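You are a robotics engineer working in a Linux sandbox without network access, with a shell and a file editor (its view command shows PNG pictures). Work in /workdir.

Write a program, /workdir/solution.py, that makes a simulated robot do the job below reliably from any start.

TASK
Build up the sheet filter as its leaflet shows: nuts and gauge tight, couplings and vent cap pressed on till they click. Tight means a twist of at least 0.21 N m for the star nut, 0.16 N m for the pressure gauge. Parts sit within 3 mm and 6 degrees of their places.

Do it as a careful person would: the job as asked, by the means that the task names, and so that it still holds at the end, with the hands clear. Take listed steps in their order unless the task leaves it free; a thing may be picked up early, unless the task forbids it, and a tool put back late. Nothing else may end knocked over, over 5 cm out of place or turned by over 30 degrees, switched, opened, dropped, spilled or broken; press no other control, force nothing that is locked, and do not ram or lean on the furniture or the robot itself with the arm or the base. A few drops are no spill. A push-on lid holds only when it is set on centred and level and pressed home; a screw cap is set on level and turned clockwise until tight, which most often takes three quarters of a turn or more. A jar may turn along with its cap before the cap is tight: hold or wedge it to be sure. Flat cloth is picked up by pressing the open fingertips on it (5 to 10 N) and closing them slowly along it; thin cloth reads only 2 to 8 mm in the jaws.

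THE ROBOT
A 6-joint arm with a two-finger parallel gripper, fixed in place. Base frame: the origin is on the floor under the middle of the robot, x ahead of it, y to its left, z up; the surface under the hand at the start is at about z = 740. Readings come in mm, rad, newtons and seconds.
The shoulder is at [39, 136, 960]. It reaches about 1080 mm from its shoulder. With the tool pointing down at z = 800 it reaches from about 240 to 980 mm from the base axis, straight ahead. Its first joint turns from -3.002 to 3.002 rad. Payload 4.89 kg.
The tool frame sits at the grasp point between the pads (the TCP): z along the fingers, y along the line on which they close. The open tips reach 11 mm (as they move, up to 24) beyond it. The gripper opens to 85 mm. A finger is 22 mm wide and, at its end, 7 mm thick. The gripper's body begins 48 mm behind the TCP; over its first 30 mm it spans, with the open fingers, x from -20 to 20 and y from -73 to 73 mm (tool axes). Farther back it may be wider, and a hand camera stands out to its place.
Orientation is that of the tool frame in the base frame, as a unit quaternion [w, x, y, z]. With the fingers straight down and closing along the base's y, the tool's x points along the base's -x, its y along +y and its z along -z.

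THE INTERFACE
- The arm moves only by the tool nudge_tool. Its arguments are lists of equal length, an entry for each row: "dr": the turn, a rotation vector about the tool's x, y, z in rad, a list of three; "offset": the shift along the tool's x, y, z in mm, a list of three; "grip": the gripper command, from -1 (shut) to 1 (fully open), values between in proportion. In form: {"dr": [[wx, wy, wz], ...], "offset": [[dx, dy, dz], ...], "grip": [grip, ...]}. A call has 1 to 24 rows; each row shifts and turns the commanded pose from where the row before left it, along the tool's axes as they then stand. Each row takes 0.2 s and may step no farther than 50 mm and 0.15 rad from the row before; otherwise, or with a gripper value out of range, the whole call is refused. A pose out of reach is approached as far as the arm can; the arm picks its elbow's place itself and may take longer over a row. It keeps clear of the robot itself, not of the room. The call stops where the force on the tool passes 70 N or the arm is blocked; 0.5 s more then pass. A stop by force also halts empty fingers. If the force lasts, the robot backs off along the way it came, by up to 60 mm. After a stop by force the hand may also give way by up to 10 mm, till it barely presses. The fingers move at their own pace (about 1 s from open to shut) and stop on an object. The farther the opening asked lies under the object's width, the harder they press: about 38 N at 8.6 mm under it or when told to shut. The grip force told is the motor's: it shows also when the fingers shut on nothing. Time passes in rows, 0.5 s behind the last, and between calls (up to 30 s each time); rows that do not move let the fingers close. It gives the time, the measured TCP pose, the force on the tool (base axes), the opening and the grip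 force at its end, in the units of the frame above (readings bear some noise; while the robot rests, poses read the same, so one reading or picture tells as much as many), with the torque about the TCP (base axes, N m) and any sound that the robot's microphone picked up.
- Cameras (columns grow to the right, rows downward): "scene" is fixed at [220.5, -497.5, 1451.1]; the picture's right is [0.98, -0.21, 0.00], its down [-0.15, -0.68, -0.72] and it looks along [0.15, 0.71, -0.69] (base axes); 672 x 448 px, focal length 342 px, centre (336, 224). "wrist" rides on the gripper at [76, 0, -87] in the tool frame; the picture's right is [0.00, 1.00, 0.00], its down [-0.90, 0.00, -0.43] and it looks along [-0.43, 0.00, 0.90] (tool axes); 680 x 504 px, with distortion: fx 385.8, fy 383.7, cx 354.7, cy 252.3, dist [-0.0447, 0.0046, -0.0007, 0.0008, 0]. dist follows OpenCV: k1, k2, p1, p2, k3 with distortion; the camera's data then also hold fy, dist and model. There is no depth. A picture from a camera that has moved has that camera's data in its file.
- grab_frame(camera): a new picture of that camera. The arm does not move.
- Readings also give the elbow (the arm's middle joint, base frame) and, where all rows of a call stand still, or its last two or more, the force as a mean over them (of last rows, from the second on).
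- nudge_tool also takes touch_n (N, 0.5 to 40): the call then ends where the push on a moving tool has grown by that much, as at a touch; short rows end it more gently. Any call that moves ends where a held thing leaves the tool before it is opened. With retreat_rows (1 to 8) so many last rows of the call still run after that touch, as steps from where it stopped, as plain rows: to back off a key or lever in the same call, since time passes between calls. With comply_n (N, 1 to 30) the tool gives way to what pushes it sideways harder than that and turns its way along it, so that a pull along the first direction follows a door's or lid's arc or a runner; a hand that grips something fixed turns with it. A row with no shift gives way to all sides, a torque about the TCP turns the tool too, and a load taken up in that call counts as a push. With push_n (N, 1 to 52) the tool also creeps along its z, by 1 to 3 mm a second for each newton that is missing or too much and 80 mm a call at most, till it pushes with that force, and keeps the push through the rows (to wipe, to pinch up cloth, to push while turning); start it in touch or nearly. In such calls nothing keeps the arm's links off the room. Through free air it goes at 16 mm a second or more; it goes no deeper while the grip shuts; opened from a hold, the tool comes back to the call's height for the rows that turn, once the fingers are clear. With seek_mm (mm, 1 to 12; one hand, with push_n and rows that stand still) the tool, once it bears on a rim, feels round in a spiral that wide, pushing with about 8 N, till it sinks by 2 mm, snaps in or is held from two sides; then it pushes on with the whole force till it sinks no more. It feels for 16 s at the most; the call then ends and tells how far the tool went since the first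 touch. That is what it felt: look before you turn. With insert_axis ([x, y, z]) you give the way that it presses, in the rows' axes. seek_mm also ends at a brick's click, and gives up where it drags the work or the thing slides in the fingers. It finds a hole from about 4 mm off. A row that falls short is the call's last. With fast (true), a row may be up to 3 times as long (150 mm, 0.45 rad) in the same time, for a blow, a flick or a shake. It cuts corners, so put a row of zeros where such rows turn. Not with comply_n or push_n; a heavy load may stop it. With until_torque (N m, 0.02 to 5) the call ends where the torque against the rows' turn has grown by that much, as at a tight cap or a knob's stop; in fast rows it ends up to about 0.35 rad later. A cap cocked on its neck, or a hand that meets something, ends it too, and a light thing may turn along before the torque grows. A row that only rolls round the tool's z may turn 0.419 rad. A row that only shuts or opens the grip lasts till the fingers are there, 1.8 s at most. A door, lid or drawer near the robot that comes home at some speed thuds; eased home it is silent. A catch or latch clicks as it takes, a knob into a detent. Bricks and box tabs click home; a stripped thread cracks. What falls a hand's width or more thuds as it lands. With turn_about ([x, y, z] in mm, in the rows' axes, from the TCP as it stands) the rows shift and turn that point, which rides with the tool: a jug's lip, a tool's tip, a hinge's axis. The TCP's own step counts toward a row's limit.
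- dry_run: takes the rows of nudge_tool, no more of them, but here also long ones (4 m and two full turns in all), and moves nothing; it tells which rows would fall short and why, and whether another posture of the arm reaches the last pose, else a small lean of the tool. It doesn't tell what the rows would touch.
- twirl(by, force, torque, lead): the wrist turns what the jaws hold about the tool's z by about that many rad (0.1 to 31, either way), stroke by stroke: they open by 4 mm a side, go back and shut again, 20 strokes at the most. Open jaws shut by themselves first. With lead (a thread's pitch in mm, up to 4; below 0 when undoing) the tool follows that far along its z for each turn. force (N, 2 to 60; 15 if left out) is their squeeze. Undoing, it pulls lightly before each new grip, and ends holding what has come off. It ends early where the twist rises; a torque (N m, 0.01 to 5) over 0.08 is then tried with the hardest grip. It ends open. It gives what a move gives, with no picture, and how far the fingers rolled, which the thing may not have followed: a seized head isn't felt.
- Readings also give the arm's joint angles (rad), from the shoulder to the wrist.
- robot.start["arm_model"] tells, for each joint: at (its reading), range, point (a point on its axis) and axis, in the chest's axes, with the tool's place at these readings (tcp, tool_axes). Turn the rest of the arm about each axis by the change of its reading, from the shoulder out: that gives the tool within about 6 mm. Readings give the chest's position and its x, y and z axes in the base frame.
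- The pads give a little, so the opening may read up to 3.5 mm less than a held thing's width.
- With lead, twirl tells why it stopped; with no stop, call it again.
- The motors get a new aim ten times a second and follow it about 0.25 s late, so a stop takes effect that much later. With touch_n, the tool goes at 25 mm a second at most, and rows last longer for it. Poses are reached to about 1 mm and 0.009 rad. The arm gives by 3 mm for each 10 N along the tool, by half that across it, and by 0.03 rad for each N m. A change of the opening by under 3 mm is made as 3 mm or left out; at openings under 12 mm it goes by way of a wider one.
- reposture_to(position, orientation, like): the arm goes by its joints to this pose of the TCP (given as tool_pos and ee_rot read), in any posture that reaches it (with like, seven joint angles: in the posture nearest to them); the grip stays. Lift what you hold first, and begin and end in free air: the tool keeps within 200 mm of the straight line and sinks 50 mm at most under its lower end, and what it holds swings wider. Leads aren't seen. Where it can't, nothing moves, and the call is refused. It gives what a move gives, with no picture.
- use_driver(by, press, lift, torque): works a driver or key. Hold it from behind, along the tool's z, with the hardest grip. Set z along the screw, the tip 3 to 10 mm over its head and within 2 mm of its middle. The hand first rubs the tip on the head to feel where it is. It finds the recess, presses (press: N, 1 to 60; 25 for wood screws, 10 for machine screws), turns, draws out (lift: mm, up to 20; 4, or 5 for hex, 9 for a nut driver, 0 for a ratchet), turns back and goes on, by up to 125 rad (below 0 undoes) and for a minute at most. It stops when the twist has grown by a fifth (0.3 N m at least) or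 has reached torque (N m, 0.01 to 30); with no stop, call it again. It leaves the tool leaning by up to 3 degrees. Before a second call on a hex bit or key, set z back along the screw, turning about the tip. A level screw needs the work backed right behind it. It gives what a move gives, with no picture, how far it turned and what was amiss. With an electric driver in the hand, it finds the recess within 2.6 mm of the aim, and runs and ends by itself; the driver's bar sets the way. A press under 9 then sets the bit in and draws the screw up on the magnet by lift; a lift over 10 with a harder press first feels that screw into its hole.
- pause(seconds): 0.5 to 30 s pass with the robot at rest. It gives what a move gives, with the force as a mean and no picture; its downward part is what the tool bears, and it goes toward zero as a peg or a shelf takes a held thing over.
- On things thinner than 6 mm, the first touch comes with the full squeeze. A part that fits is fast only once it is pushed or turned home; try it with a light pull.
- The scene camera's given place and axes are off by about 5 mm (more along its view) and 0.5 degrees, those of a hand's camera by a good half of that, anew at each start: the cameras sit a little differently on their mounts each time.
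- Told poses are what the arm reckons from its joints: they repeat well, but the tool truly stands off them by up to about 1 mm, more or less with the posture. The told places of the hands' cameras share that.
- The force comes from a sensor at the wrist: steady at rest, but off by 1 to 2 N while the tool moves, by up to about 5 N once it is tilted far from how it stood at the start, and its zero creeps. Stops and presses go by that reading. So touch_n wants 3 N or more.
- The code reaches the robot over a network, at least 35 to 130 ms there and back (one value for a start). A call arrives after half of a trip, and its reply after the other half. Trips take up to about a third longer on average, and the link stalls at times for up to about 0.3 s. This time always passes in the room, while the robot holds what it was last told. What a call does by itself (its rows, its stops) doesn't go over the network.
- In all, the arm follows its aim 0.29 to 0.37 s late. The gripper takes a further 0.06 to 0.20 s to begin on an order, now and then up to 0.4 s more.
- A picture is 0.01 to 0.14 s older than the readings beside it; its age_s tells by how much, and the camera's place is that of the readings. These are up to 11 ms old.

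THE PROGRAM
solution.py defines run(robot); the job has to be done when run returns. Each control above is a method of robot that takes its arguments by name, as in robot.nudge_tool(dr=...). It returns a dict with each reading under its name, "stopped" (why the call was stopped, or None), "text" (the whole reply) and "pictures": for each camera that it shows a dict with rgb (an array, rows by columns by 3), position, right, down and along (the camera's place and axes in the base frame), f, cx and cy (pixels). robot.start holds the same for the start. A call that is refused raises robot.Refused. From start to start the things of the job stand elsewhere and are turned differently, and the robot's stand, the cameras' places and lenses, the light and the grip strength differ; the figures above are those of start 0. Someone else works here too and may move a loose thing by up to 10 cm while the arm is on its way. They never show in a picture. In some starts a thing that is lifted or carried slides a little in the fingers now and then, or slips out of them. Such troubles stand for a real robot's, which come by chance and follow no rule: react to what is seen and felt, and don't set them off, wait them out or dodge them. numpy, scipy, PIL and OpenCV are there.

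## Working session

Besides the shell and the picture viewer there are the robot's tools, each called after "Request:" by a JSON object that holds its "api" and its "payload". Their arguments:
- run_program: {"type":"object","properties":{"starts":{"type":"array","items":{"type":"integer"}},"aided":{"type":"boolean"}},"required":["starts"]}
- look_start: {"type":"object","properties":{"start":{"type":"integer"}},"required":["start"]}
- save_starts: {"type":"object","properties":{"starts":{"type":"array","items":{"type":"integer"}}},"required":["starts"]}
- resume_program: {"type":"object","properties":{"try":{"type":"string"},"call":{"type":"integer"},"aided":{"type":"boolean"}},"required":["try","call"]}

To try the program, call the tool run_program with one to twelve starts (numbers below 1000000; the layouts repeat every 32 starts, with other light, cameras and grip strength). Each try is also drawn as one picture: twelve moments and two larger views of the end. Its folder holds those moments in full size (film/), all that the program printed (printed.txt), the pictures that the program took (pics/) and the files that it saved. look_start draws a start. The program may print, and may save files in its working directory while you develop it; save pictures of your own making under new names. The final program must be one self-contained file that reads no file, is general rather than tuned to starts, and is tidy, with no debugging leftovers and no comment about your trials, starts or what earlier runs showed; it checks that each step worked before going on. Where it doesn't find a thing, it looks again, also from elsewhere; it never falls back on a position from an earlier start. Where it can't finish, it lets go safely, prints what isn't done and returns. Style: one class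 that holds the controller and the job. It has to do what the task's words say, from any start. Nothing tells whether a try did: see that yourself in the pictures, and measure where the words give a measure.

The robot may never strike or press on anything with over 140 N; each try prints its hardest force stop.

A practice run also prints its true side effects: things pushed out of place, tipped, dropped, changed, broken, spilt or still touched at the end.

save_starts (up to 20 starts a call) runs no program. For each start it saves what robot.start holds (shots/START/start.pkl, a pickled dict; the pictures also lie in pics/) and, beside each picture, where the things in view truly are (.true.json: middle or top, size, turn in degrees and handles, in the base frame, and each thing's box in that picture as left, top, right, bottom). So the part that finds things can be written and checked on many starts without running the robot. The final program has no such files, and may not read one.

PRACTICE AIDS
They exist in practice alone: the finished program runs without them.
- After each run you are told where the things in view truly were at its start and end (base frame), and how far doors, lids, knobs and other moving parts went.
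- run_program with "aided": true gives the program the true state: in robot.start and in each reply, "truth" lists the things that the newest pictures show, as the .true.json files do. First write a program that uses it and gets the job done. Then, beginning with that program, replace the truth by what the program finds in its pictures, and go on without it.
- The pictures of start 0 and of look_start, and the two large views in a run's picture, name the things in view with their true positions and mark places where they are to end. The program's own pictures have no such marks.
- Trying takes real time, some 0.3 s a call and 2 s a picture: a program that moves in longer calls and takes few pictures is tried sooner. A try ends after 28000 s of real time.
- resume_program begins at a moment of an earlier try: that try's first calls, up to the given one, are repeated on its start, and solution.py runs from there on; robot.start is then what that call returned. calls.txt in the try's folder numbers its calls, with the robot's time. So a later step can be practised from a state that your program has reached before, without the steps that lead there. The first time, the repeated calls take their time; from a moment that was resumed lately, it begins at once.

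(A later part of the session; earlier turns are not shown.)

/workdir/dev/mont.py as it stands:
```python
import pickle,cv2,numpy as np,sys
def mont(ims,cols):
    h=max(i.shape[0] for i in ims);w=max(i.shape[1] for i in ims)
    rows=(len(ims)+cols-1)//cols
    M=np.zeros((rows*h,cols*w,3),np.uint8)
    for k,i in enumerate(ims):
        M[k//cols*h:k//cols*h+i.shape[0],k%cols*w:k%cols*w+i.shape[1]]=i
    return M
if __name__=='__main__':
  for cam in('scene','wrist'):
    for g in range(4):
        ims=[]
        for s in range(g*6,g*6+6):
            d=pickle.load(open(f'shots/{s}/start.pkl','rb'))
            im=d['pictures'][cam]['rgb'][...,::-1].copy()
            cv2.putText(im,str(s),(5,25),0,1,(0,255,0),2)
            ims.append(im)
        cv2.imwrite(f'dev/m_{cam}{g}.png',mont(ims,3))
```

View /workdir/dev/m_scene0.png

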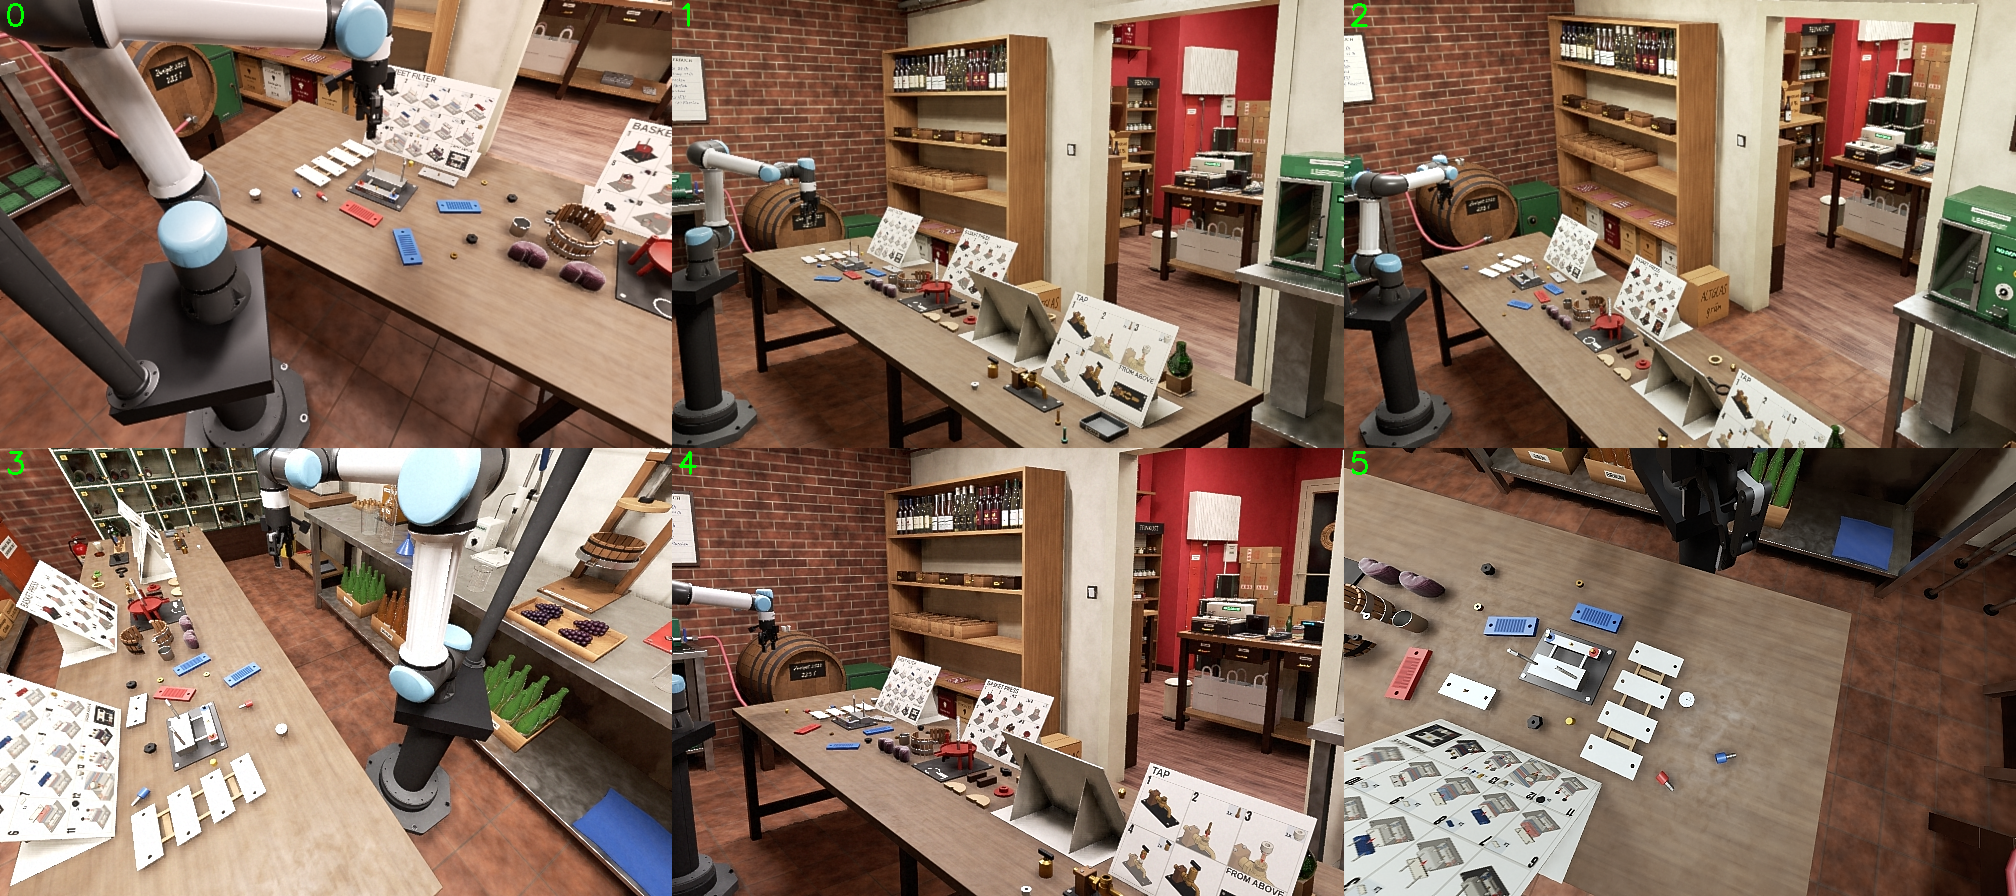

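View /workdir/dev/m_wrist0.png

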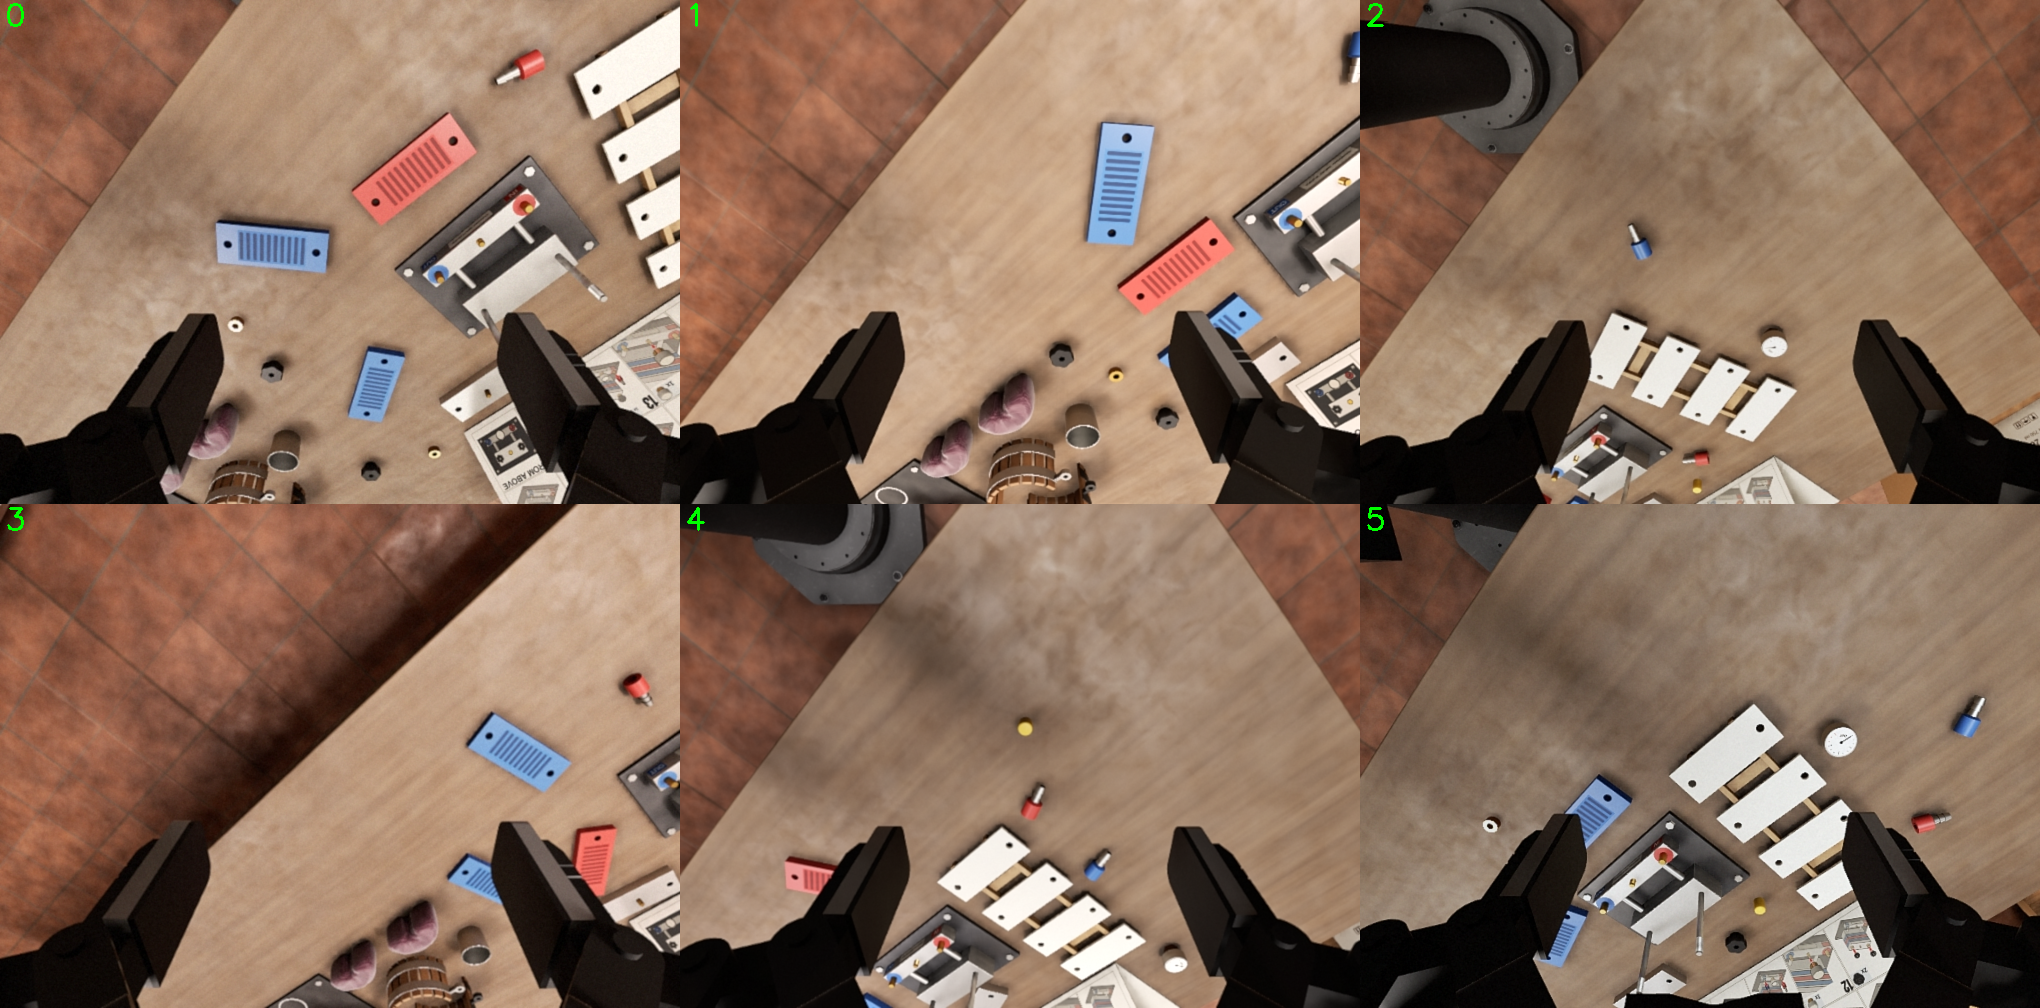

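```bash
cd /workdir; cat > dev/tab.py <<'E'
import json,pickle
for s in range(32):
    d=pickle.load(open(f'shots/{s}/start.pkl','rb'))
    T={}
    for c in('scene','wrist'):
        for t in json.load(open(f'shots/{s}/pics/000_{c}.true.json'))['things']:
            T[(t['name'],tuple(t['centre']))]=t
    print('==',s,d['tool_pos'],d['ee_rot'],d['chest position'],d['joint angles'],d['arm_model']['point'][1], 'scene',d['pictures']['scene']['position'], 'wf',d['pictures']['wrist']['f'])
    if s<8:
      for k in sorted(T): t=T[k]; print('    ',t['name'],t['centre'],t['size'],t['yaw'],t['tilt'],t['foot_top_z'],{a:b for a,b in t.items() if a not in('name','centre','size','yaw','tilt','foot_top_z','box')})
E
python3 dev/tab.py
```

```text
== 0 [445.2, 194.7, 1079.4] [0.001, 0.0, 1.0, 0.0] [-0.3, 0.1, 960.1] [0.152, -0.185, 0.0, 1.901, 1.716, 1.571, 0.152] [39.0, 136.4, 0.0] scene [ 220.5 -497.5 1451.1] wf 385.8
     filter plate [472.0, 257.0, 746.0] [130.0, 52.0, 12.0] -50.0 0 [740.0, 752.0] {}
     filter plate [562.0, 96.0, 746.0] [130.0, 52.0, 12.0] 84.0 0 [740.0, 752.0] {}
     filter plate [785.0, 223.0, 746.0] [130.0, 52.0, 12.0] -13.0 0 [740.0, 752.0] {}
     filter sheet [357.0, 477.0, 754.0] [130.0, 52.0, 4.0] -56.0 0 [752.0, 756.0] {}
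     filter sheet [425.0, 523.0, 754.0] [130.0, 52.0, 4.0] -56.0 0 [752.0, 756.0] {}
     filter sheet [493.0, 570.0, 754.0] [130.0, 52.0, 4.0] -56.0 0 [752.0, 756.0] {}
     filter sheet [560.0, 616.0, 754.0] [130.0, 52.0, 4.0] -56.0 0 [752.0, 756.0] {}
     hose coupling [293.0, 389.0, 750.0] [21.0, 21.0, 44.0] -71.0 90 [740.0, 761.0] {}
     hose coupling [371.0, 353.0, 750.0] [21.0, 21.0, 44.0] -63.0 90 [740.0, 761.0] {}
     pressure cover [789.0, 383.0, 752.0] [130.0, 52.0, 25.0] 136.0 0 [740.0, 765.0] {}
     pressure gauge [158.0, 402.0, 755.0] [36.0, 36.0, 30.0] -73.0 0 [740.0, 770.0] {}
     star nut [752.0, 79.0, 750.0] [32.0, 28.0, 20.0] 137.0 0 [740.0, 760.0] {}
     star nut [972.0, 220.0, 750.0] [32.0, 28.0, 20.0] -116.0 0 [740.0, 760.0] {}
     thrust collar [677.0, 37.0, 744.0] [19.0, 19.0, 9.0] 88.0 0 [740.0, 749.0] {}
     thrust collar [934.0, 322.0, 744.0] [19.0, 19.0, 9.0] -93.0 0 [740.0, 749.0] {}
== 1 [557.4, 126.0, 1061.7] [-0.001, 0.001, 1.0, 0.0] [0.0, 0.0, 960.0] [-0.016, 0.028, 0.0, 1.751, 1.778, 1.571, -0.014] [62.2, 138.0, 0.0] scene [ 1867.5 -2658.   1632.3] wf 385.8
     filter plate [595.0, 215.0, 746.0] [130.0, 52.0, 12.0] 176.0 0 [740.0, 752.0] {}
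     filter plate [694.0, 291.0, 746.0] [130.0, 52.0, 12.0] -46.0 0 [740.0, 752.0] {}
     filter plate [797.0, 351.0, 746.0] [130.0, 52.0, 12.0] -40.0 0 [740.0, 752.0] {}
     filter sheet [344.0, 542.0, 754.0] [130.0, 52.0, 4.0] -48.0 0 [752.0, 756.0] {}
     filter sheet [405.0, 597.0, 754.0] [130.0, 52.0, 4.0] -48.0 0 [752.0, 756.0] {}
     filter sheet [466.0, 652.0, 754.0] [130.0, 52.0, 4.0] -48.0 0 [752.0, 756.0] {}
     filter sheet [527.0, 706.0, 754.0] [130.0, 52.0, 4.0] -48.0 0 [752.0, 756.0] {}
     hose coupling [466.0, 435.0, 750.0] [21.0, 21.0, 44.0] 2.0 90 [740.0, 761.0] {}
     pressure cover [866.0, 421.0, 752.0] [130.0, 52.0, 25.0] -43.0 0 [740.0, 765.0] {}
     pressure gauge [345.0, 724.0, 755.0] [36.0, 36.0, 30.0] 126.0 0 [740.0, 770.0] {}
     star nut [819.0, 160.0, 750.0] [32.0, 28.0, 20.0] -71.0 0 [740.0, 760.0] {}
     star nut [939.0, 317.0, 750.0] [32.0, 28.0, 20.0] -39.0 0 [740.0, 760.0] {}
     thrust collar [700.0, 559.0, 744.0] [19.0, 19.0, 9.0] 56.0 0 [740.0, 749.0] {}
     thrust collar [860.0, 236.0, 744.0] [19.0, 19.0, 9.0] -143.0 0 [740.0, 749.0] {}
== 2 [84.4, 601.4, 1100.0] [0.0, 0.0, 1.0, 0.0] [0.1, 0.1, 960.0] [1.306, 0.229, 0.0, 1.424, 1.653, 1.571, 1.306] [-73.2, 36.1, 0.0] scene [ 1863.7 -2644.5  2283.2] wf 385.8
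     filter plate [686.0, 109.0, 746.0] [130.0, 52.0, 12.0] 163.0 0 [740.0, 752.0] {}
     filter plate [770.0, 213.0, 746.0] [130.0, 52.0, 12.0] -53.0 0 [740.0, 752.0] {}
     filter plate [803.0, 306.0, 746.0] [130.0, 52.0, 12.0] -41.0 0 [740.0, 752.0] {}
     filter sheet [373.0, 451.0, 754.0] [130.0, 52.0, 4.0] -29.0 0 [752.0, 756.0] {}
     filter sheet [412.0, 523.0, 754.0] [130.0, 52.0, 4.0] -29.0 0 [752.0, 756.0] {}
     filter sheet [451.0, 595.0, 754.0] [130.0, 52.0, 4.0] -29.0 0 [752.0, 756.0] {}
     filter sheet [490.0, 667.0, 754.0] [130.0, 52.0, 4.0] -29.0 0 [752.0, 756.0] {}
     hose coupling [198.0, 503.0, 750.0] [21.0, 21.0, 44.0] -162.0 90 [740.0, 761.0] {}
     hose coupling [611.0, 563.0, 750.0] [21.0, 21.0, 44.0] -79.0 90 [740.0, 761.0] {}
     pressure cover [784.0, 449.0, 752.0] [130.0, 52.0, 25.0] -50.0 0 [740.0, 765.0] {}
     pressure gauge [350.0, 679.0, 755.0] [36.0, 36.0, 30.0] 51.0 0 [740.0, 770.0] {}
     vent cap [690.0, 564.0, 749.0] [16.0, 16.0, 18.0] -66.0 0 [740.0, 758.0] {}
== 3 [603.3, -148.9, 1112.1] [0.0, -0.001, 1.0, 0.0] [-0.0, 0.2, 960.0] [-0.508, 0.133, 0.0, 1.508, 1.641, 1.571, -0.51] [127.2, 120.5, 0.0] scene [ 220.6  647.5 1451. ] wf 385.8
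     filter plate [739.0, 65.0, 746.0] [130.0, 52.0, 12.0] -121.0 0 [740.0, 752.0] {}
     filter plate [923.0, 212.0, 746.0] [130.0, 52.0, 12.0] -171.0 0 [740.0, 752.0] {}
     filter plate [959.0, 65.0, 746.0] [130.0, 52.0, 12.0] -119.0 0 [740.0, 752.0] {}
     filter sheet [527.0, 418.0, 754.0] [130.0, 52.0, 4.0] -41.0 0 [752.0, 756.0] {}
     filter sheet [581.0, 479.0, 754.0] [130.0, 52.0, 4.0] -41.0 0 [752.0, 756.0] {}
     filter sheet [635.0, 541.0, 754.0] [130.0, 52.0, 4.0] -41.0 0 [752.0, 756.0] {}
     filter sheet [689.0, 603.0, 754.0] [130.0, 52.0, 4.0] -41.0 0 [752.0, 756.0] {}
     hose coupling [654.0, 197.0, 750.0] [21.0, 21.0, 44.0] 46.0 90 [740.0, 761.0] {}
     hose coupling [772.0, 536.0, 750.0] [21.0, 21.0, 44.0] 82.0 90 [740.0, 761.0] {}
     pressure cover [993.0, 306.0, 752.0] [130.0, 52.0, 25.0] -52.0 0 [740.0, 765.0] {}
     pressure gauge [492.0, 262.0, 755.0] [36.0, 36.0, 30.0] -93.0 0 [740.0, 770.0] {}
     star nut [846.0, 414.0, 750.0] [32.0, 28.0, 20.0] -87.0 0 [740.0, 760.0] {}
     star nut [1098.0, 219.0, 750.0] [32.0, 28.0, 20.0] 166.0 0 [740.0, 760.0] {}
     vent cap [642.0, 404.0, 749.0] [16.0, 16.0, 18.0] 119.0 0 [740.0, 758.0] {}
== 4 [238.2, 513.2, 1067.8] [0.0, 0.0, 1.0, 0.0] [0.0, -0.1, 960.0] [0.988, 0.098, 0.0, 1.662, 1.758, 1.571, 0.988] [-55.2, 76.0, 0.0] scene [ 1736.6 -2219.2  1532.7] wf 385.8
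     filter plate [551.0, 226.0, 746.0] [130.0, 52.0, 12.0] -104.0 0 [740.0, 752.0] {}
     filter plate [806.0, 9.0, 746.0] [130.0, 52.0, 12.0] -171.0 0 [740.0, 752.0] {}
     filter plate [880.0, 241.0, 746.0] [130.0, 52.0, 12.0] -139.0 0 [740.0, 752.0] {}
     filter sheet [513.0, 442.0, 754.0] [130.0, 52.0, 4.0] -45.0 0 [752.0, 756.0] {}
     filter sheet [571.0, 500.0, 754.0] [130.0, 52.0, 4.0] -45.0 0 [752.0, 756.0] {}
     filter sheet [629.0, 558.0, 754.0] [130.0, 52.0, 4.0] -45.0 0 [752.0, 756.0] {}
     filter sheet [687.0, 616.0, 754.0] [130.0, 52.0, 4.0] -45.0 0 [752.0, 756.0] {}
     hose coupling [410.0, 512.0, 750.0] [21.0, 21.0, 44.0] 157.0 90 [740.0, 761.0] {}
     hose coupling [511.0, 599.0, 750.0] [21.0, 21.0, 44.0] 150.0 90 [740.0, 761.0] {}
     pressure cover [846.0, 418.0, 752.0] [130.0, 52.0, 25.0] -23.0 0 [740.0, 765.0] {}
     pressure gauge [696.0, 728.0, 755.0] [36.0, 36.0, 30.0] -149.0 0 [740.0, 770.0] {}
     star nut [888.0, 82.0, 750.0] [32.0, 28.0, 20.0] -139.0 0 [740.0, 760.0] {}
     star nut [1067.0, 284.0, 750.0] [32.0, 28.0, 20.0] -99.0 0 [740.0, 760.0] {}
     vent cap [313.0, 501.0, 749.0] [16.0, 16.0, 18.0] -176.0 0 [740.0, 758.0] {}
== 5 [260.1, 440.1, 1061.8] [0.0, -0.001, 1.0, 0.0] [0.1, -0.0, 960.0] [0.864, -0.045, 0.0, 1.822, 1.777, 1.571, 0.862] [-44.9, 89.7, 0.0] scene [ 399.5  649.1 1290.1] wf 385.8
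     filter plate [467.0, 274.0, 746.0] [130.0, 52.0, 12.0] -43.0 0 [740.0, 752.0] {}
     filter plate [680.0, 199.0, 746.0] [130.0, 52.0, 12.0] -27.0 0 [740.0, 752.0] {}
     filter plate [944.0, 215.0, 746.0] [130.0, 52.0, 12.0] -124.0 0 [740.0, 752.0] {}
     filter sheet [372.0, 453.0, 754.0] [130.0, 52.0, 4.0] -48.0 0 [752.0, 756.0] {}
     filter sheet [433.0, 508.0, 754.0] [130.0, 52.0, 4.0] -48.0 0 [752.0, 756.0] {}
     filter sheet [493.0, 563.0, 754.0] [130.0, 52.0, 4.0] -48.0 0 [752.0, 756.0] {}
     filter sheet [554.0, 618.0, 754.0] [130.0, 52.0, 4.0] -48.0 0 [752.0, 756.0] {}
     hose coupling [325.0, 730.0, 750.0] [21.0, 21.0, 44.0] 165.0 90 [740.0, 761.0] {}
     hose coupling [467.0, 718.0, 750.0] [21.0, 21.0, 44.0] 109.0 90 [740.0, 761.0] {}
     pressure cover [816.0, 329.0, 752.0] [130.0, 52.0, 25.0] -44.0 0 [740.0, 765.0] {}
     pressure gauge [349.0, 578.0, 755.0] [36.0, 36.0, 30.0] -96.0 0 [740.0, 770.0] {}
     star nut [688.0, 472.0, 750.0] [32.0, 28.0, 20.0] -129.0 0 [740.0, 760.0] {}
     star nut [693.0, -3.0, 750.0] [32.0, 28.0, 20.0] 82.0 0 [740.0, 760.0] {}
     thrust collar [474.0, 150.0, 744.0] [19.0, 19.0, 9.0] -37.0 0 [740.0, 749.0] {}
     thrust collar [748.0, 101.0, 744.0] [19.0, 19.0, 9.0] 146.0 0 [740.0, 749.0] {}
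     vent cap [614.0, 504.0, 749.0] [16.0, 16.0, 18.0] -47.0 0 [740.0, 758.0] {}
== 6 [553.0, 83.0, 1096.3] [0.001, -0.001, 1.0, 0.0] [0.0, 0.1, 959.9] [-0.105, -0.019, 0.0, 1.709, 1.691, 1.571, -0.106] [74.5, 137.2, 0.0] scene [ 402.2 -497.4 1292.3] wf 385.8
     filter plate [431.0, 233.0, 746.0] [130.0, 52.0, 12.0] -127.0 0 [740.0, 752.0] {}
     filter plate [653.0, -75.0, 746.0] [130.0, 52.0, 12.0] 11.0 0 [740.0, 752.0] {}
     filter plate [772.0, 280.0, 746.0] [130.0, 52.0, 12.0] 95.0 0 [740.0, 752.0] {}
     filter sheet [350.0, 380.0, 754.0] [130.0, 52.0, 4.0] -48.0 0 [752.0, 756.0] {}
     filter sheet [411.0, 435.0, 754.0] [130.0, 52.0, 4.0] -48.0 0 [752.0, 756.0] {}
     filter sheet [472.0, 490.0, 754.0] [130.0, 52.0, 4.0] -48.0 0 [752.0, 756.0] {}
     filter sheet [533.0, 544.0, 754.0] [130.0, 52.0, 4.0] -48.0 0 [752.0, 756.0] {}
     hose coupling [250.0, 301.0, 750.0] [21.0, 21.0, 44.0] 7.0 90 [740.0, 761.0] {}
     hose coupling [485.0, 665.0, 750.0] [21.0, 21.0, 44.0] 43.0 90 [740.0, 761.0] {}
     pressure cover [506.0, 110.0, 752.0] [130.0, 52.0, 25.0] 61.0 0 [740.0, 765.0] {}
     pressure gauge [375.0, 630.0, 755.0] [36.0, 36.0, 30.0] 108.0 0 [740.0, 770.0] {}
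     star nut [713.0, 173.0, 750.0] [32.0, 28.0, 20.0] -4.0 0 [740.0, 760.0] {}
     star nut [959.0, 199.0, 750.0] [32.0, 28.0, 20.0] -136.0 0 [740.0, 760.0] {}
     thrust collar [693.0, 25.0, 744.0] [19.0, 19.0, 9.0] 12.0 0 [740.0, 749.0] {}
     thrust collar [736.0, 47.0, 744.0] [19.0, 19.0, 9.0] -156.0 0 [740.0, 749.0] {}
     vent cap [628.0, 446.0, 749.0] [16.0, 16.0, 18.0] 17.0 0 [740.0, 758.0] {}
== 7 [293.6, -405.1, 1114.5] [0.0, 0.0, 1.0, 0.0] [-0.0, 0.1, 959.9] [-1.339, -0.101, 0.0, 1.74, 1.639, 1.571, -1.339] [194.3, 31.7, 0.0] scene [ 401.3  647.3 1291.6] wf 385.8
     filter plate [582.0, 154.0, 746.0] [130.0, 52.0, 12.0] 85.0 0 [740.0, 752.0] {}
     filter plate [824.0, 140.0, 746.0] [130.0, 52.0, 12.0] -106.0 0 [740.0, 752.0] {}
     filter plate [907.0, -72.0, 746.0] [130.0, 52.0, 12.0] 175.0 0 [740.0, 752.0] {}
     filter sheet [626.0, -235.0, 754.0] [130.0, 52.0, 4.0] 73.0 0 [752.0, 756.0] {}
     filter sheet [704.0, -260.0, 754.0] [130.0, 52.0, 4.0] 73.0 0 [752.0, 756.0] {}
     filter sheet [783.0, -284.0, 754.0] [130.0, 52.0, 4.0] 73.0 0 [752.0, 756.0] {}
     filter sheet [861.0, -308.0, 754.0] [130.0, 52.0, 4.0] 73.0 0 [752.0, 756.0] {}
     hose coupling [545.0, -328.0, 750.0] [21.0, 21.0, 44.0] 120.0 90 [740.0, 761.0] {}
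     hose coupling [707.0, -416.0, 750.0] [21.0, 21.0, 44.0] 155.0 90 [740.0, 761.0] {}
     pressure cover [591.0, -74.0, 752.0] [130.0, 52.0, 25.0] 78.0 0 [740.0, 765.0] {}
     pressure gauge [512.0, -418.0, 755.0] [36.0, 36.0, 30.0] -154.0 0 [740.0, 770.0] {}
     star nut [426.0, 268.0, 750.0] [32.0, 28.0, 20.0] -88.0 0 [740.0, 760.0] {}
     star nut [889.0, 253.0, 750.0] [32.0, 28.0, 20.0] 167.0 0 [740.0, 760.0] {}
     thrust collar [570.0, 255.0, 744.0] [19.0, 19.0, 9.0] -27.0 0 [740.0, 749.0] {}
     vent cap [628.0, -496.0, 749.0] [16.0, 16.0, 18.0] 172.0 0 [740.0, 758.0] {}
== 8 [556.2, 66.6, 1132.6] [0.0, 0.0, 1.0, 0.0] [-0.0, 0.2, 960.1] [-0.138, -0.023, 0.0, 1.618, 1.597, 1.571, -0.136] [78.9, 136.7, 0.0] scene [ 222.  -647.5 1292.1] wf 385.8
== 9 [477.1, 390.2, 1049.7] [0.0, 0.0, 1.0, 0.0] [-0.0, 0.0, 960.0] [0.515, 0.173, 0.0, 1.621, 1.794, 1.571, 0.515] [-8.0, 120.1, 0.0] scene [  52.3 -648.2 1291.6] wf 385.8
== 10 [556.0, 67.4, 1138.8] [0.0, -0.001, 1.0, 0.0] [0.1, 0.1, 959.9] [-0.136, -0.023, 0.0, 1.604, 1.581, 1.571, -0.138] [78.8, 136.7, 0.0] scene [ 222.1  649.2 1450.8] wf 385.8
== 11 [309.1, 360.8, 1059.3] [0.001, -0.002, 1.0, 0.0] [-0.0, -0.1, 960.1] [0.656, -0.157, 0.0, 1.93, 1.775, 1.573, 0.654] [-24.3, 109.3, 0.0] scene [ 220.3 -647.1 1451.5] wf 385.8
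== 12 [409.1, 358.3, 1122.9] [0.0, 0.0, 1.0, 0.0] [0.2, 0.0, 959.8] [0.527, -0.023, 0.0, 1.644, 1.621, 1.571, 0.527] [-9.5, 119.2, 0.0] scene [ 1557.6 -2316.   1501.7] wf 385.8
== 13 [66.4, 459.2, 1057.3] [0.0, 0.0, 1.0, 0.0] [0.1, -0.1, 960.0] [1.26, -0.103, 0.0, 1.888, 1.785, 1.571, 1.26] [-71.4, 42.2, 0.0] scene [  51.8 -647.7 1451.7] wf 385.8
== 14 [609.5, 36.6, 1117.9] [0.0, 0.0, 1.0, 0.001] [-0.1, -0.0, 959.9] [-0.18, 0.101, 0.0, 1.527, 1.628, 1.571, -0.182] [84.7, 135.8, 0.0] scene [ 1788.8 -2213.5  1689.7] wf 385.8
== 15 [582.3, 3.8, 1127.9] [0.0, 0.0, 1.0, 0.0] [-0.1, 0.0, 960.0] [-0.253, 0.031, 0.0, 1.578, 1.609, 1.571, -0.251] [94.5, 133.6, 0.0] scene [ 399.6  647.7 1450.8] wf 385.8
== 16 [176.4, 496.5, 1117.1] [-0.001, -0.001, 1.0, 0.0] [0.0, -0.2, 960.0] [1.073, 0.003, 0.0, 1.634, 1.635, 1.569, 1.073] [-61.3, 65.8, 0.0] scene [ 399.1  648.4 1450.5] wf 385.8
== 17 [151.4, 418.7, 1052.8] [0.0, 0.0, 1.0, 0.0] [0.0, 0.1, 960.1] [1.038, -0.18, 0.0, 1.965, 1.785, 1.571, 1.038] [-58.9, 70.0, 0.0] scene [ 1789.6 -2611.7  2135.1] wf 385.8
== 18 [382.8, 439.8, 1036.7] [0.0, 0.0, 1.0, 0.0] [0.2, -0.0, 960.1] [0.689, 0.119, 0.0, 1.717, 1.836, 1.571, 0.689] [-27.8, 106.5, 0.0] scene [ 402.3 -497.8 1452. ] wf 385.8
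== 19 [558.2, 52.5, 1070.2] [0.0, 0.0, 1.0, 0.0] [0.1, 0.2, 960.2] [-0.166, -0.005, 0.0, 1.763, 1.758, 1.571, -0.166] [82.8, 136.1, 0.0] scene [ 221.8  648.8 1450.7] wf 385.8
== 20 [469.6, -216.7, 1059.5] [0.0, 0.0, 1.0, -0.001] [0.0, 0.1, 959.9] [-0.778, -0.094, 0.0, 1.874, 1.782, 1.573, -0.778] [156.9, 98.3, 0.0] scene [ 402.5  648.1 1291.8] wf 385.8
== 21 [418.2, 428.6, 1035.8] [-0.001, 0.0, 1.0, 0.0] [0.0, -0.1, 960.0] [0.632, 0.152, 0.0, 1.682, 1.833, 1.571, 0.632] [-21.6, 111.3, 0.0] scene [ 220.2 -646.6 1292.6] wf 385.8
== 22 [557.4, -40.3, 1069.7] [0.0, 0.0, 1.0, 0.0] [0.2, 0.1, 960.1] [-0.353, -0.01, 0.0, 1.768, 1.758, 1.571, -0.351] [107.6, 129.5, 0.0] scene [  50.7  647.9 1450.8] wf 385.8
== 23 [599.9, 58.8, 1059.4] [0.0, 0.0, 1.0, 0.0] [0.1, -0.1, 959.9] [-0.141, 0.101, 0.0, 1.679, 1.78, 1.571, -0.141] [79.4, 136.6, 0.0] scene [ 401.8  500.  1450.5] wf 385.8
== 24 [258.0, 509.0, 1132.4] [0.0, 0.0, 1.0, 0.0] [0.0, 0.1, 960.0] [0.953, 0.087, 0.0, 1.506, 1.593, 1.573, 0.953] [-52.4, 80.0, 0.0] scene [ 219.7 -647.  1291.7] wf 385.8
== 25 [357.1, 392.1, 1099.8] [0.0, 0.0, 1.0, 0.001] [-0.0, -0.1, 960.0] [0.646, -0.038, 0.0, 1.719, 1.681, 1.571, 0.646] [-23.1, 110.2, 0.0] scene [  50.5 -646.7 1292.4] wf 385.8
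== 26 [241.4, 523.3, 1100.1] [-0.001, 0.001, 1.0, -0.001] [-0.1, 0.1, 960.0] [0.993, 0.113, 0.0, 1.56, 1.672, 1.571, 0.995] [-55.6, 75.4, 0.0] scene [  50.  -496.9 1451.8] wf 385.8
== 27 [203.8, 395.3, 1132.5] [-0.001, 0.001, 1.0, 0.001] [-0.1, 0.1, 959.9] [0.897, -0.222, 0.0, 1.792, 1.571, 1.567, 0.899] [-47.8, 86.2, 0.0] scene [  52.  -497.5 1452. ] wf 385.8
== 28 [369.5, 277.3, 1072.6] [0.0, 0.003, 1.0, 0.002] [0.0, 0.0, 960.1] [0.4, -0.225, 0.0, 1.95, 1.726, 1.567, 0.407] [6.2, 127.1, 0.0] scene [  51.9  648.3 1291. ] wf 385.8
== 29 [384.4, -431.4, 1091.2] [0.0, 0.0, 1.0, 0.0] [0.0, -0.1, 959.9] [-1.176, 0.08, 0.0, 1.618, 1.7, 1.571, -1.176] [187.4, 53.0, 0.0] scene [  51.6 -648.4 1290.8] wf 385.8
== 30 [554.8, 79.4, 1109.1] [0.0, -0.001, 1.0, 0.0] [-0.0, 0.1, 960.1] [-0.112, -0.019, 0.0, 1.676, 1.658, 1.571, -0.113] [75.4, 137.1, 0.0] scene [ 399.7  498.5 1450.4] wf 385.8
== 31 [520.9, 199.2, 1108.7] [0.0, 0.0, 1.0, 0.0] [-0.1, 0.2, 959.8] [0.138, -0.016, 0.0, 1.674, 1.66, 1.571, 0.138] [41.0, 136.7, 0.0] scene [  52.6  499.4 1291.3] wf 385.8
```

Request:
{"api": "look_start", "payload": {"start": 5}}

```text
clock: 0.0
tool_pos: [260.1, 440.1, 1061.8]
ee_rot: [0.0, -0.001, 1.0, 0.0]
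contact_force: [0.0, 0.0, 0.0]
wrist_torque: [0.0, 0.0, 0.0]
gripper_width: 85.1
gripper_force: 0.1
joint angles: [0.864, -0.045, 0.0, 1.822, 1.777, 1.571, 0.862]
elbow: [41.9, -10.1, 1385.3]
chest position: [0.1, -0.0, 960.0]
chest axes: [[1.0, 0.0004, 0.0], [-0.0004, 1.0, 0.0], [0.0, 0.0, 1.0]]
pictures: runs/003_start5/pics/000_scene.png, runs/003_start5/pics/000_wrist.png
```

View /workdir/runs/003_start5/pics/000_scene.png

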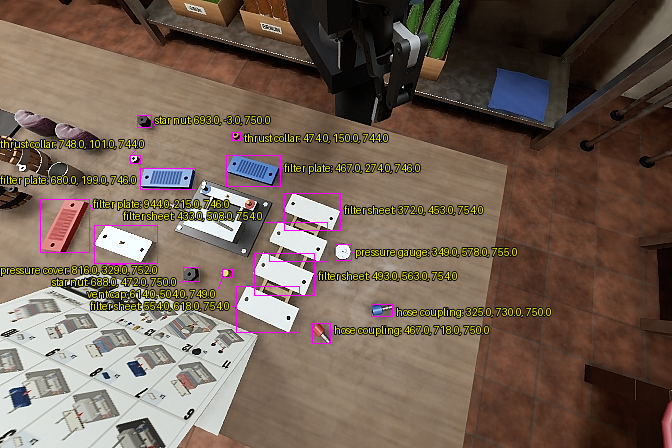

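```bash
cd /workdir; ls runs runs/*; cat > dev/tab2.py <<'E'
import json,pickle,numpy as np,cv2
ims=[]
for s in range(32):
    d=pickle.load(open(f'shots/{s}/start.pkl','rb'))
    T={}
    for c in('scene','wrist'):
        for t in json.load(open(f'shots/{s}/pics/000_{c}.true.json'))['things']:
            T[(t['name'],tuple(t['centre']))]=t
    im=np.full((340,380,3),90,np.uint8)
    P=lambda x,y:(int(200-y/5),int(300-x/5))
    cv2.circle(im,P(60,0),8,(0,0,0),-1)
    cv2.circle(im,P(60,0),200,(0,0,0),1)
    cv2.drawMarker(im,P(*d['tool_pos'][:2]),(0,255,0),0,8)
    for t in T.values():
        col={'filter plate':(255,100,0),'filter sheet':(255,255,255),'pressure cover':(160,160,160),'hose coupling':(0,0,255),'pressure gauge':(255,255,0),'star nut':(0,0,0),'thrust collar':(0,140,255),'vent cap':(0,255,255)}.get(t['name'],(255,0,255))
        a=np.radians(t['yaw']);R=np.array([[np.cos(a),-np.sin(a)],[np.sin(a),np.cos(a)]])
        pts=np.array([[1,1],[1,-1],[-1,-1],[-1,1]])*np.array(t['size'][:2])/2@R.T+t['centre'][:2]
        cv2.fillPoly(im,[np.array([P(*p) for p in pts])],col)
    cv2.putText(im,f'{s} n={len(T)}',(5,20),0,.6,(0,255,0),1)
    cv2.rectangle(im,(0,0),(379,339),(0,0,0))
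    ims.append(im)
    r=[round(np.hypot(t['centre'][0]-60,t['centre'][1])) for t in T.values()]
    print(s,min(r),max(r),sorted(set((t['name'],t['tilt'],tuple(t['foot_top_z'])) for t in T.values() if (t['name'],t['tilt']) not in [('hose coupling',90)] and (t['tilt']!=0 or t['foot_top_z'][0] not in (740,752)) or (t['name']=='hose coupling' and t['tilt']!=90))))
import sys; sys.path.insert(0,'dev')
from mont import mont
cv2.imwrite('dev/lay.png',mont(ims,6))
E
python3 dev/tab2.py
```

```text
runs:
003_start5

runs/003_start5:
pics
0 414 938 []
1 577 934 []
2 522 852 []
3 505 1061 []
4 541 1046 []
5 440 910 []
6 356 921 []
7 454 867 []
8 519 911 []
9 400 905 []
10 509 885 []
11 468 1046 []
12 351 944 []
13 442 965 []
14 522 969 []
15 381 941 []
16 425 918 []
17 529 859 []
18 402 880 []
19 578 977 []
20 423 969 []
21 556 1020 []
22 566 1043 []
23 457 1000 []
24 522 977 []
25 411 932 []
26 516 1037 []
27 396 938 []
28 524 1004 []
29 446 1010 []
30 391 788 []
31 406 964 []
```

View /workdir/dev/lay.png

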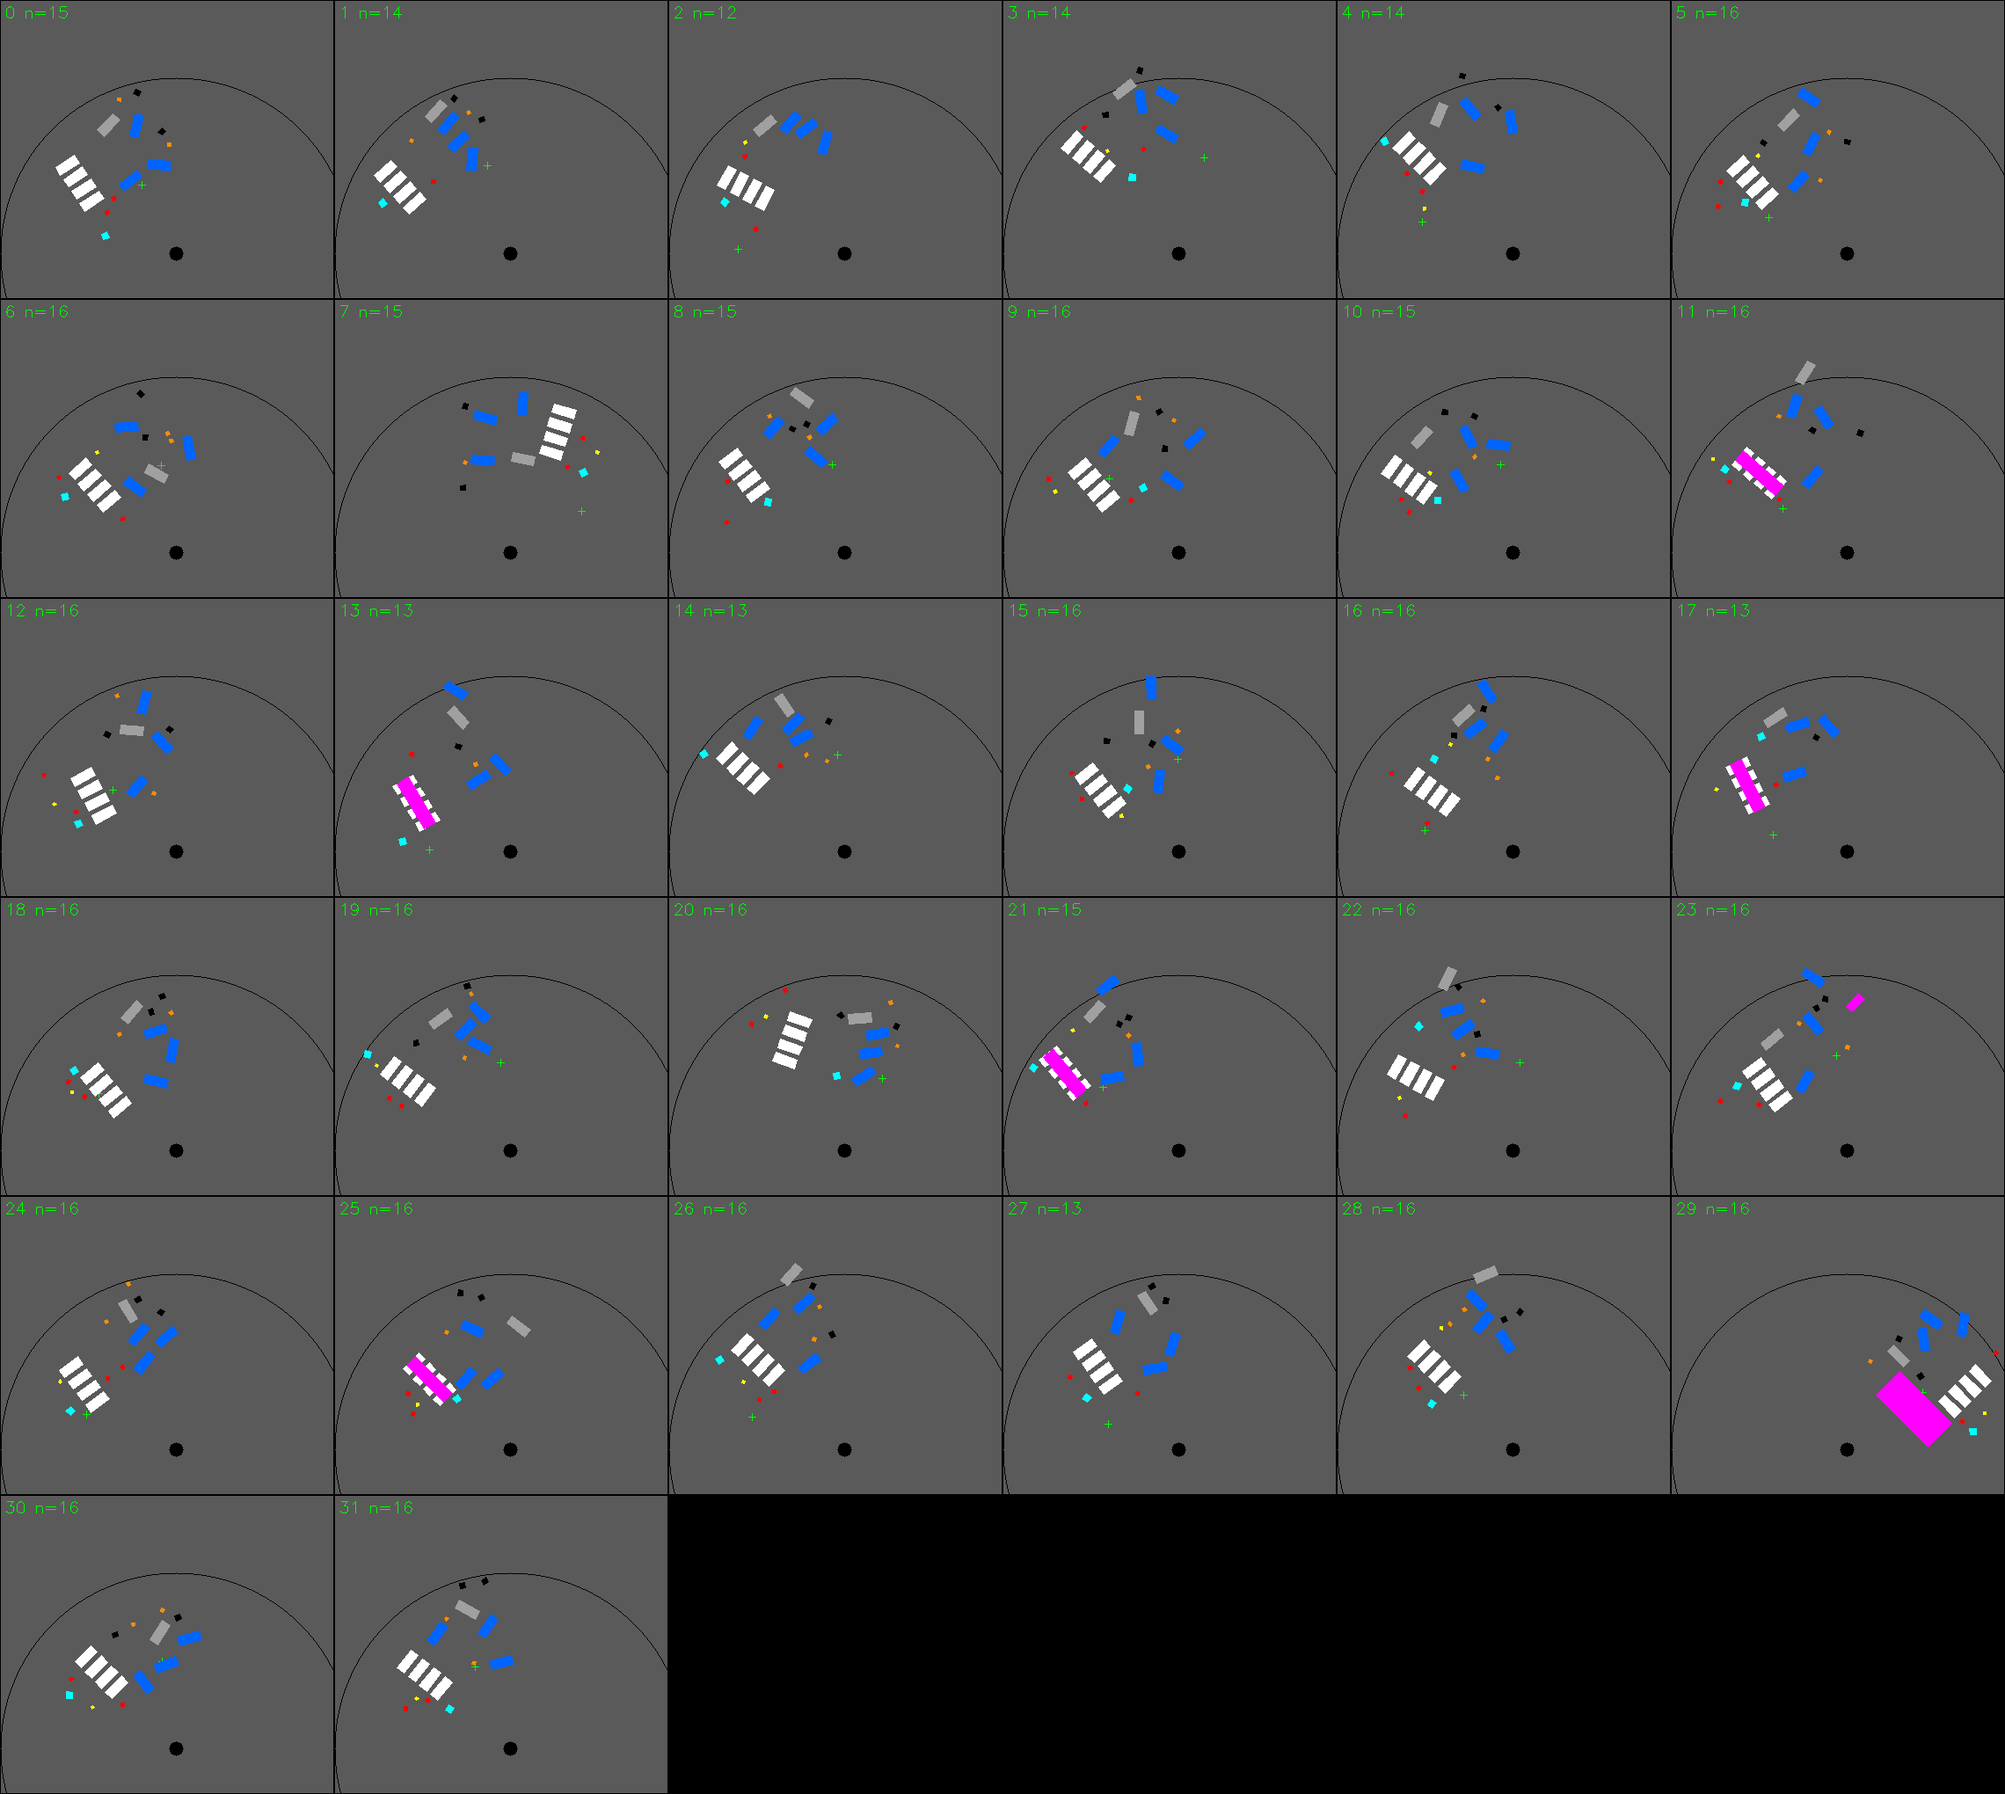

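```bash
cd /workdir; cat > dev/t3.py <<'E'
import json,pickle,numpy as np,cv2,sys
sys.path.insert(0,'dev')
from mont import mont
ims=[]
for c in('scene','wrist'):
  for s in (7,20,29):
    d=pickle.load(open(f'shots/{s}/start.pkl','rb'))
    ims.append(d['pictures'][c]['rgb'][...,::-1].copy())
cv2.imwrite('dev/a.png',mont(ims,3))
for s in range(32):
    T={}
    for c in('scene','wrist'):
        for t in json.load(open(f'shots/{s}/pics/000_{c}.true.json'))['things']:
            T[(t['name'],tuple(t['centre']))]=t
    for t in T.values():
        if t['name'] not in ('filter plate','filter sheet','pressure cover','hose coupling','pressure gauge','star nut','thrust collar','vent cap'): print(s,t)
E
python3 dev/t3.py
```

```text
11 {'name': 'sheet rest', 'centre': [510.0, 496.0, 746.0], 'size': [72.0, 300.0, 12.0], 'yaw': -41.0, 'tilt': 0, 'foot_top_z': [740.0, 752.0], 'box': [352, 220, 493, 367]}
13 {'name': 'sheet rest', 'centre': [334.0, 533.0, 746.0], 'size': [72.0, 300.0, 12.0], 'yaw': -59.0, 'tilt': 0, 'foot_top_z': [740.0, 752.0], 'box': [324, 255, 466, 414]}
17 {'name': 'sheet rest', 'centre': [434.0, 563.0, 746.0], 'size': [72.0, 300.0, 12.0], 'yaw': -64.0, 'tilt': 0, 'foot_top_z': [740.0, 752.0], 'box': [396, 266, 513, 424]}
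21 {'name': 'sheet rest', 'centre': [498.0, 645.0, 746.0], 'size': [72.0, 300.0, 12.0], 'yaw': -50.0, 'tilt': 0, 'foot_top_z': [740.0, 752.0], 'box': [448, 95, 622, 312]}
23 {'name': 'mash bag', 'centre': [898.0, -49.0, 766.0], 'size': [100.0, 49.0, 52.0], 'yaw': -45.0, 'tilt': 0, 'foot_top_z': [740.0, 792.0], 'box': [237, 351, 297, 415]}
25 {'name': 'sheet rest', 'centre': [458.0, 458.0, 746.0], 'size': [72.0, 300.0, 12.0], 'yaw': -45.0, 'tilt': 0, 'foot_top_z': [740.0, 752.0], 'box': [297, 119, 483, 299]}
29 {'name': 'filter leaflet', 'centre': [288.0, -383.0, 873.0], 'size': [420.0, 193.0, 265.0], 'yaw': 45.0, 'tilt': 0, 'foot_top_z': [740.0, 1005.0], 'box': [196, -21, 721, 267]}
```

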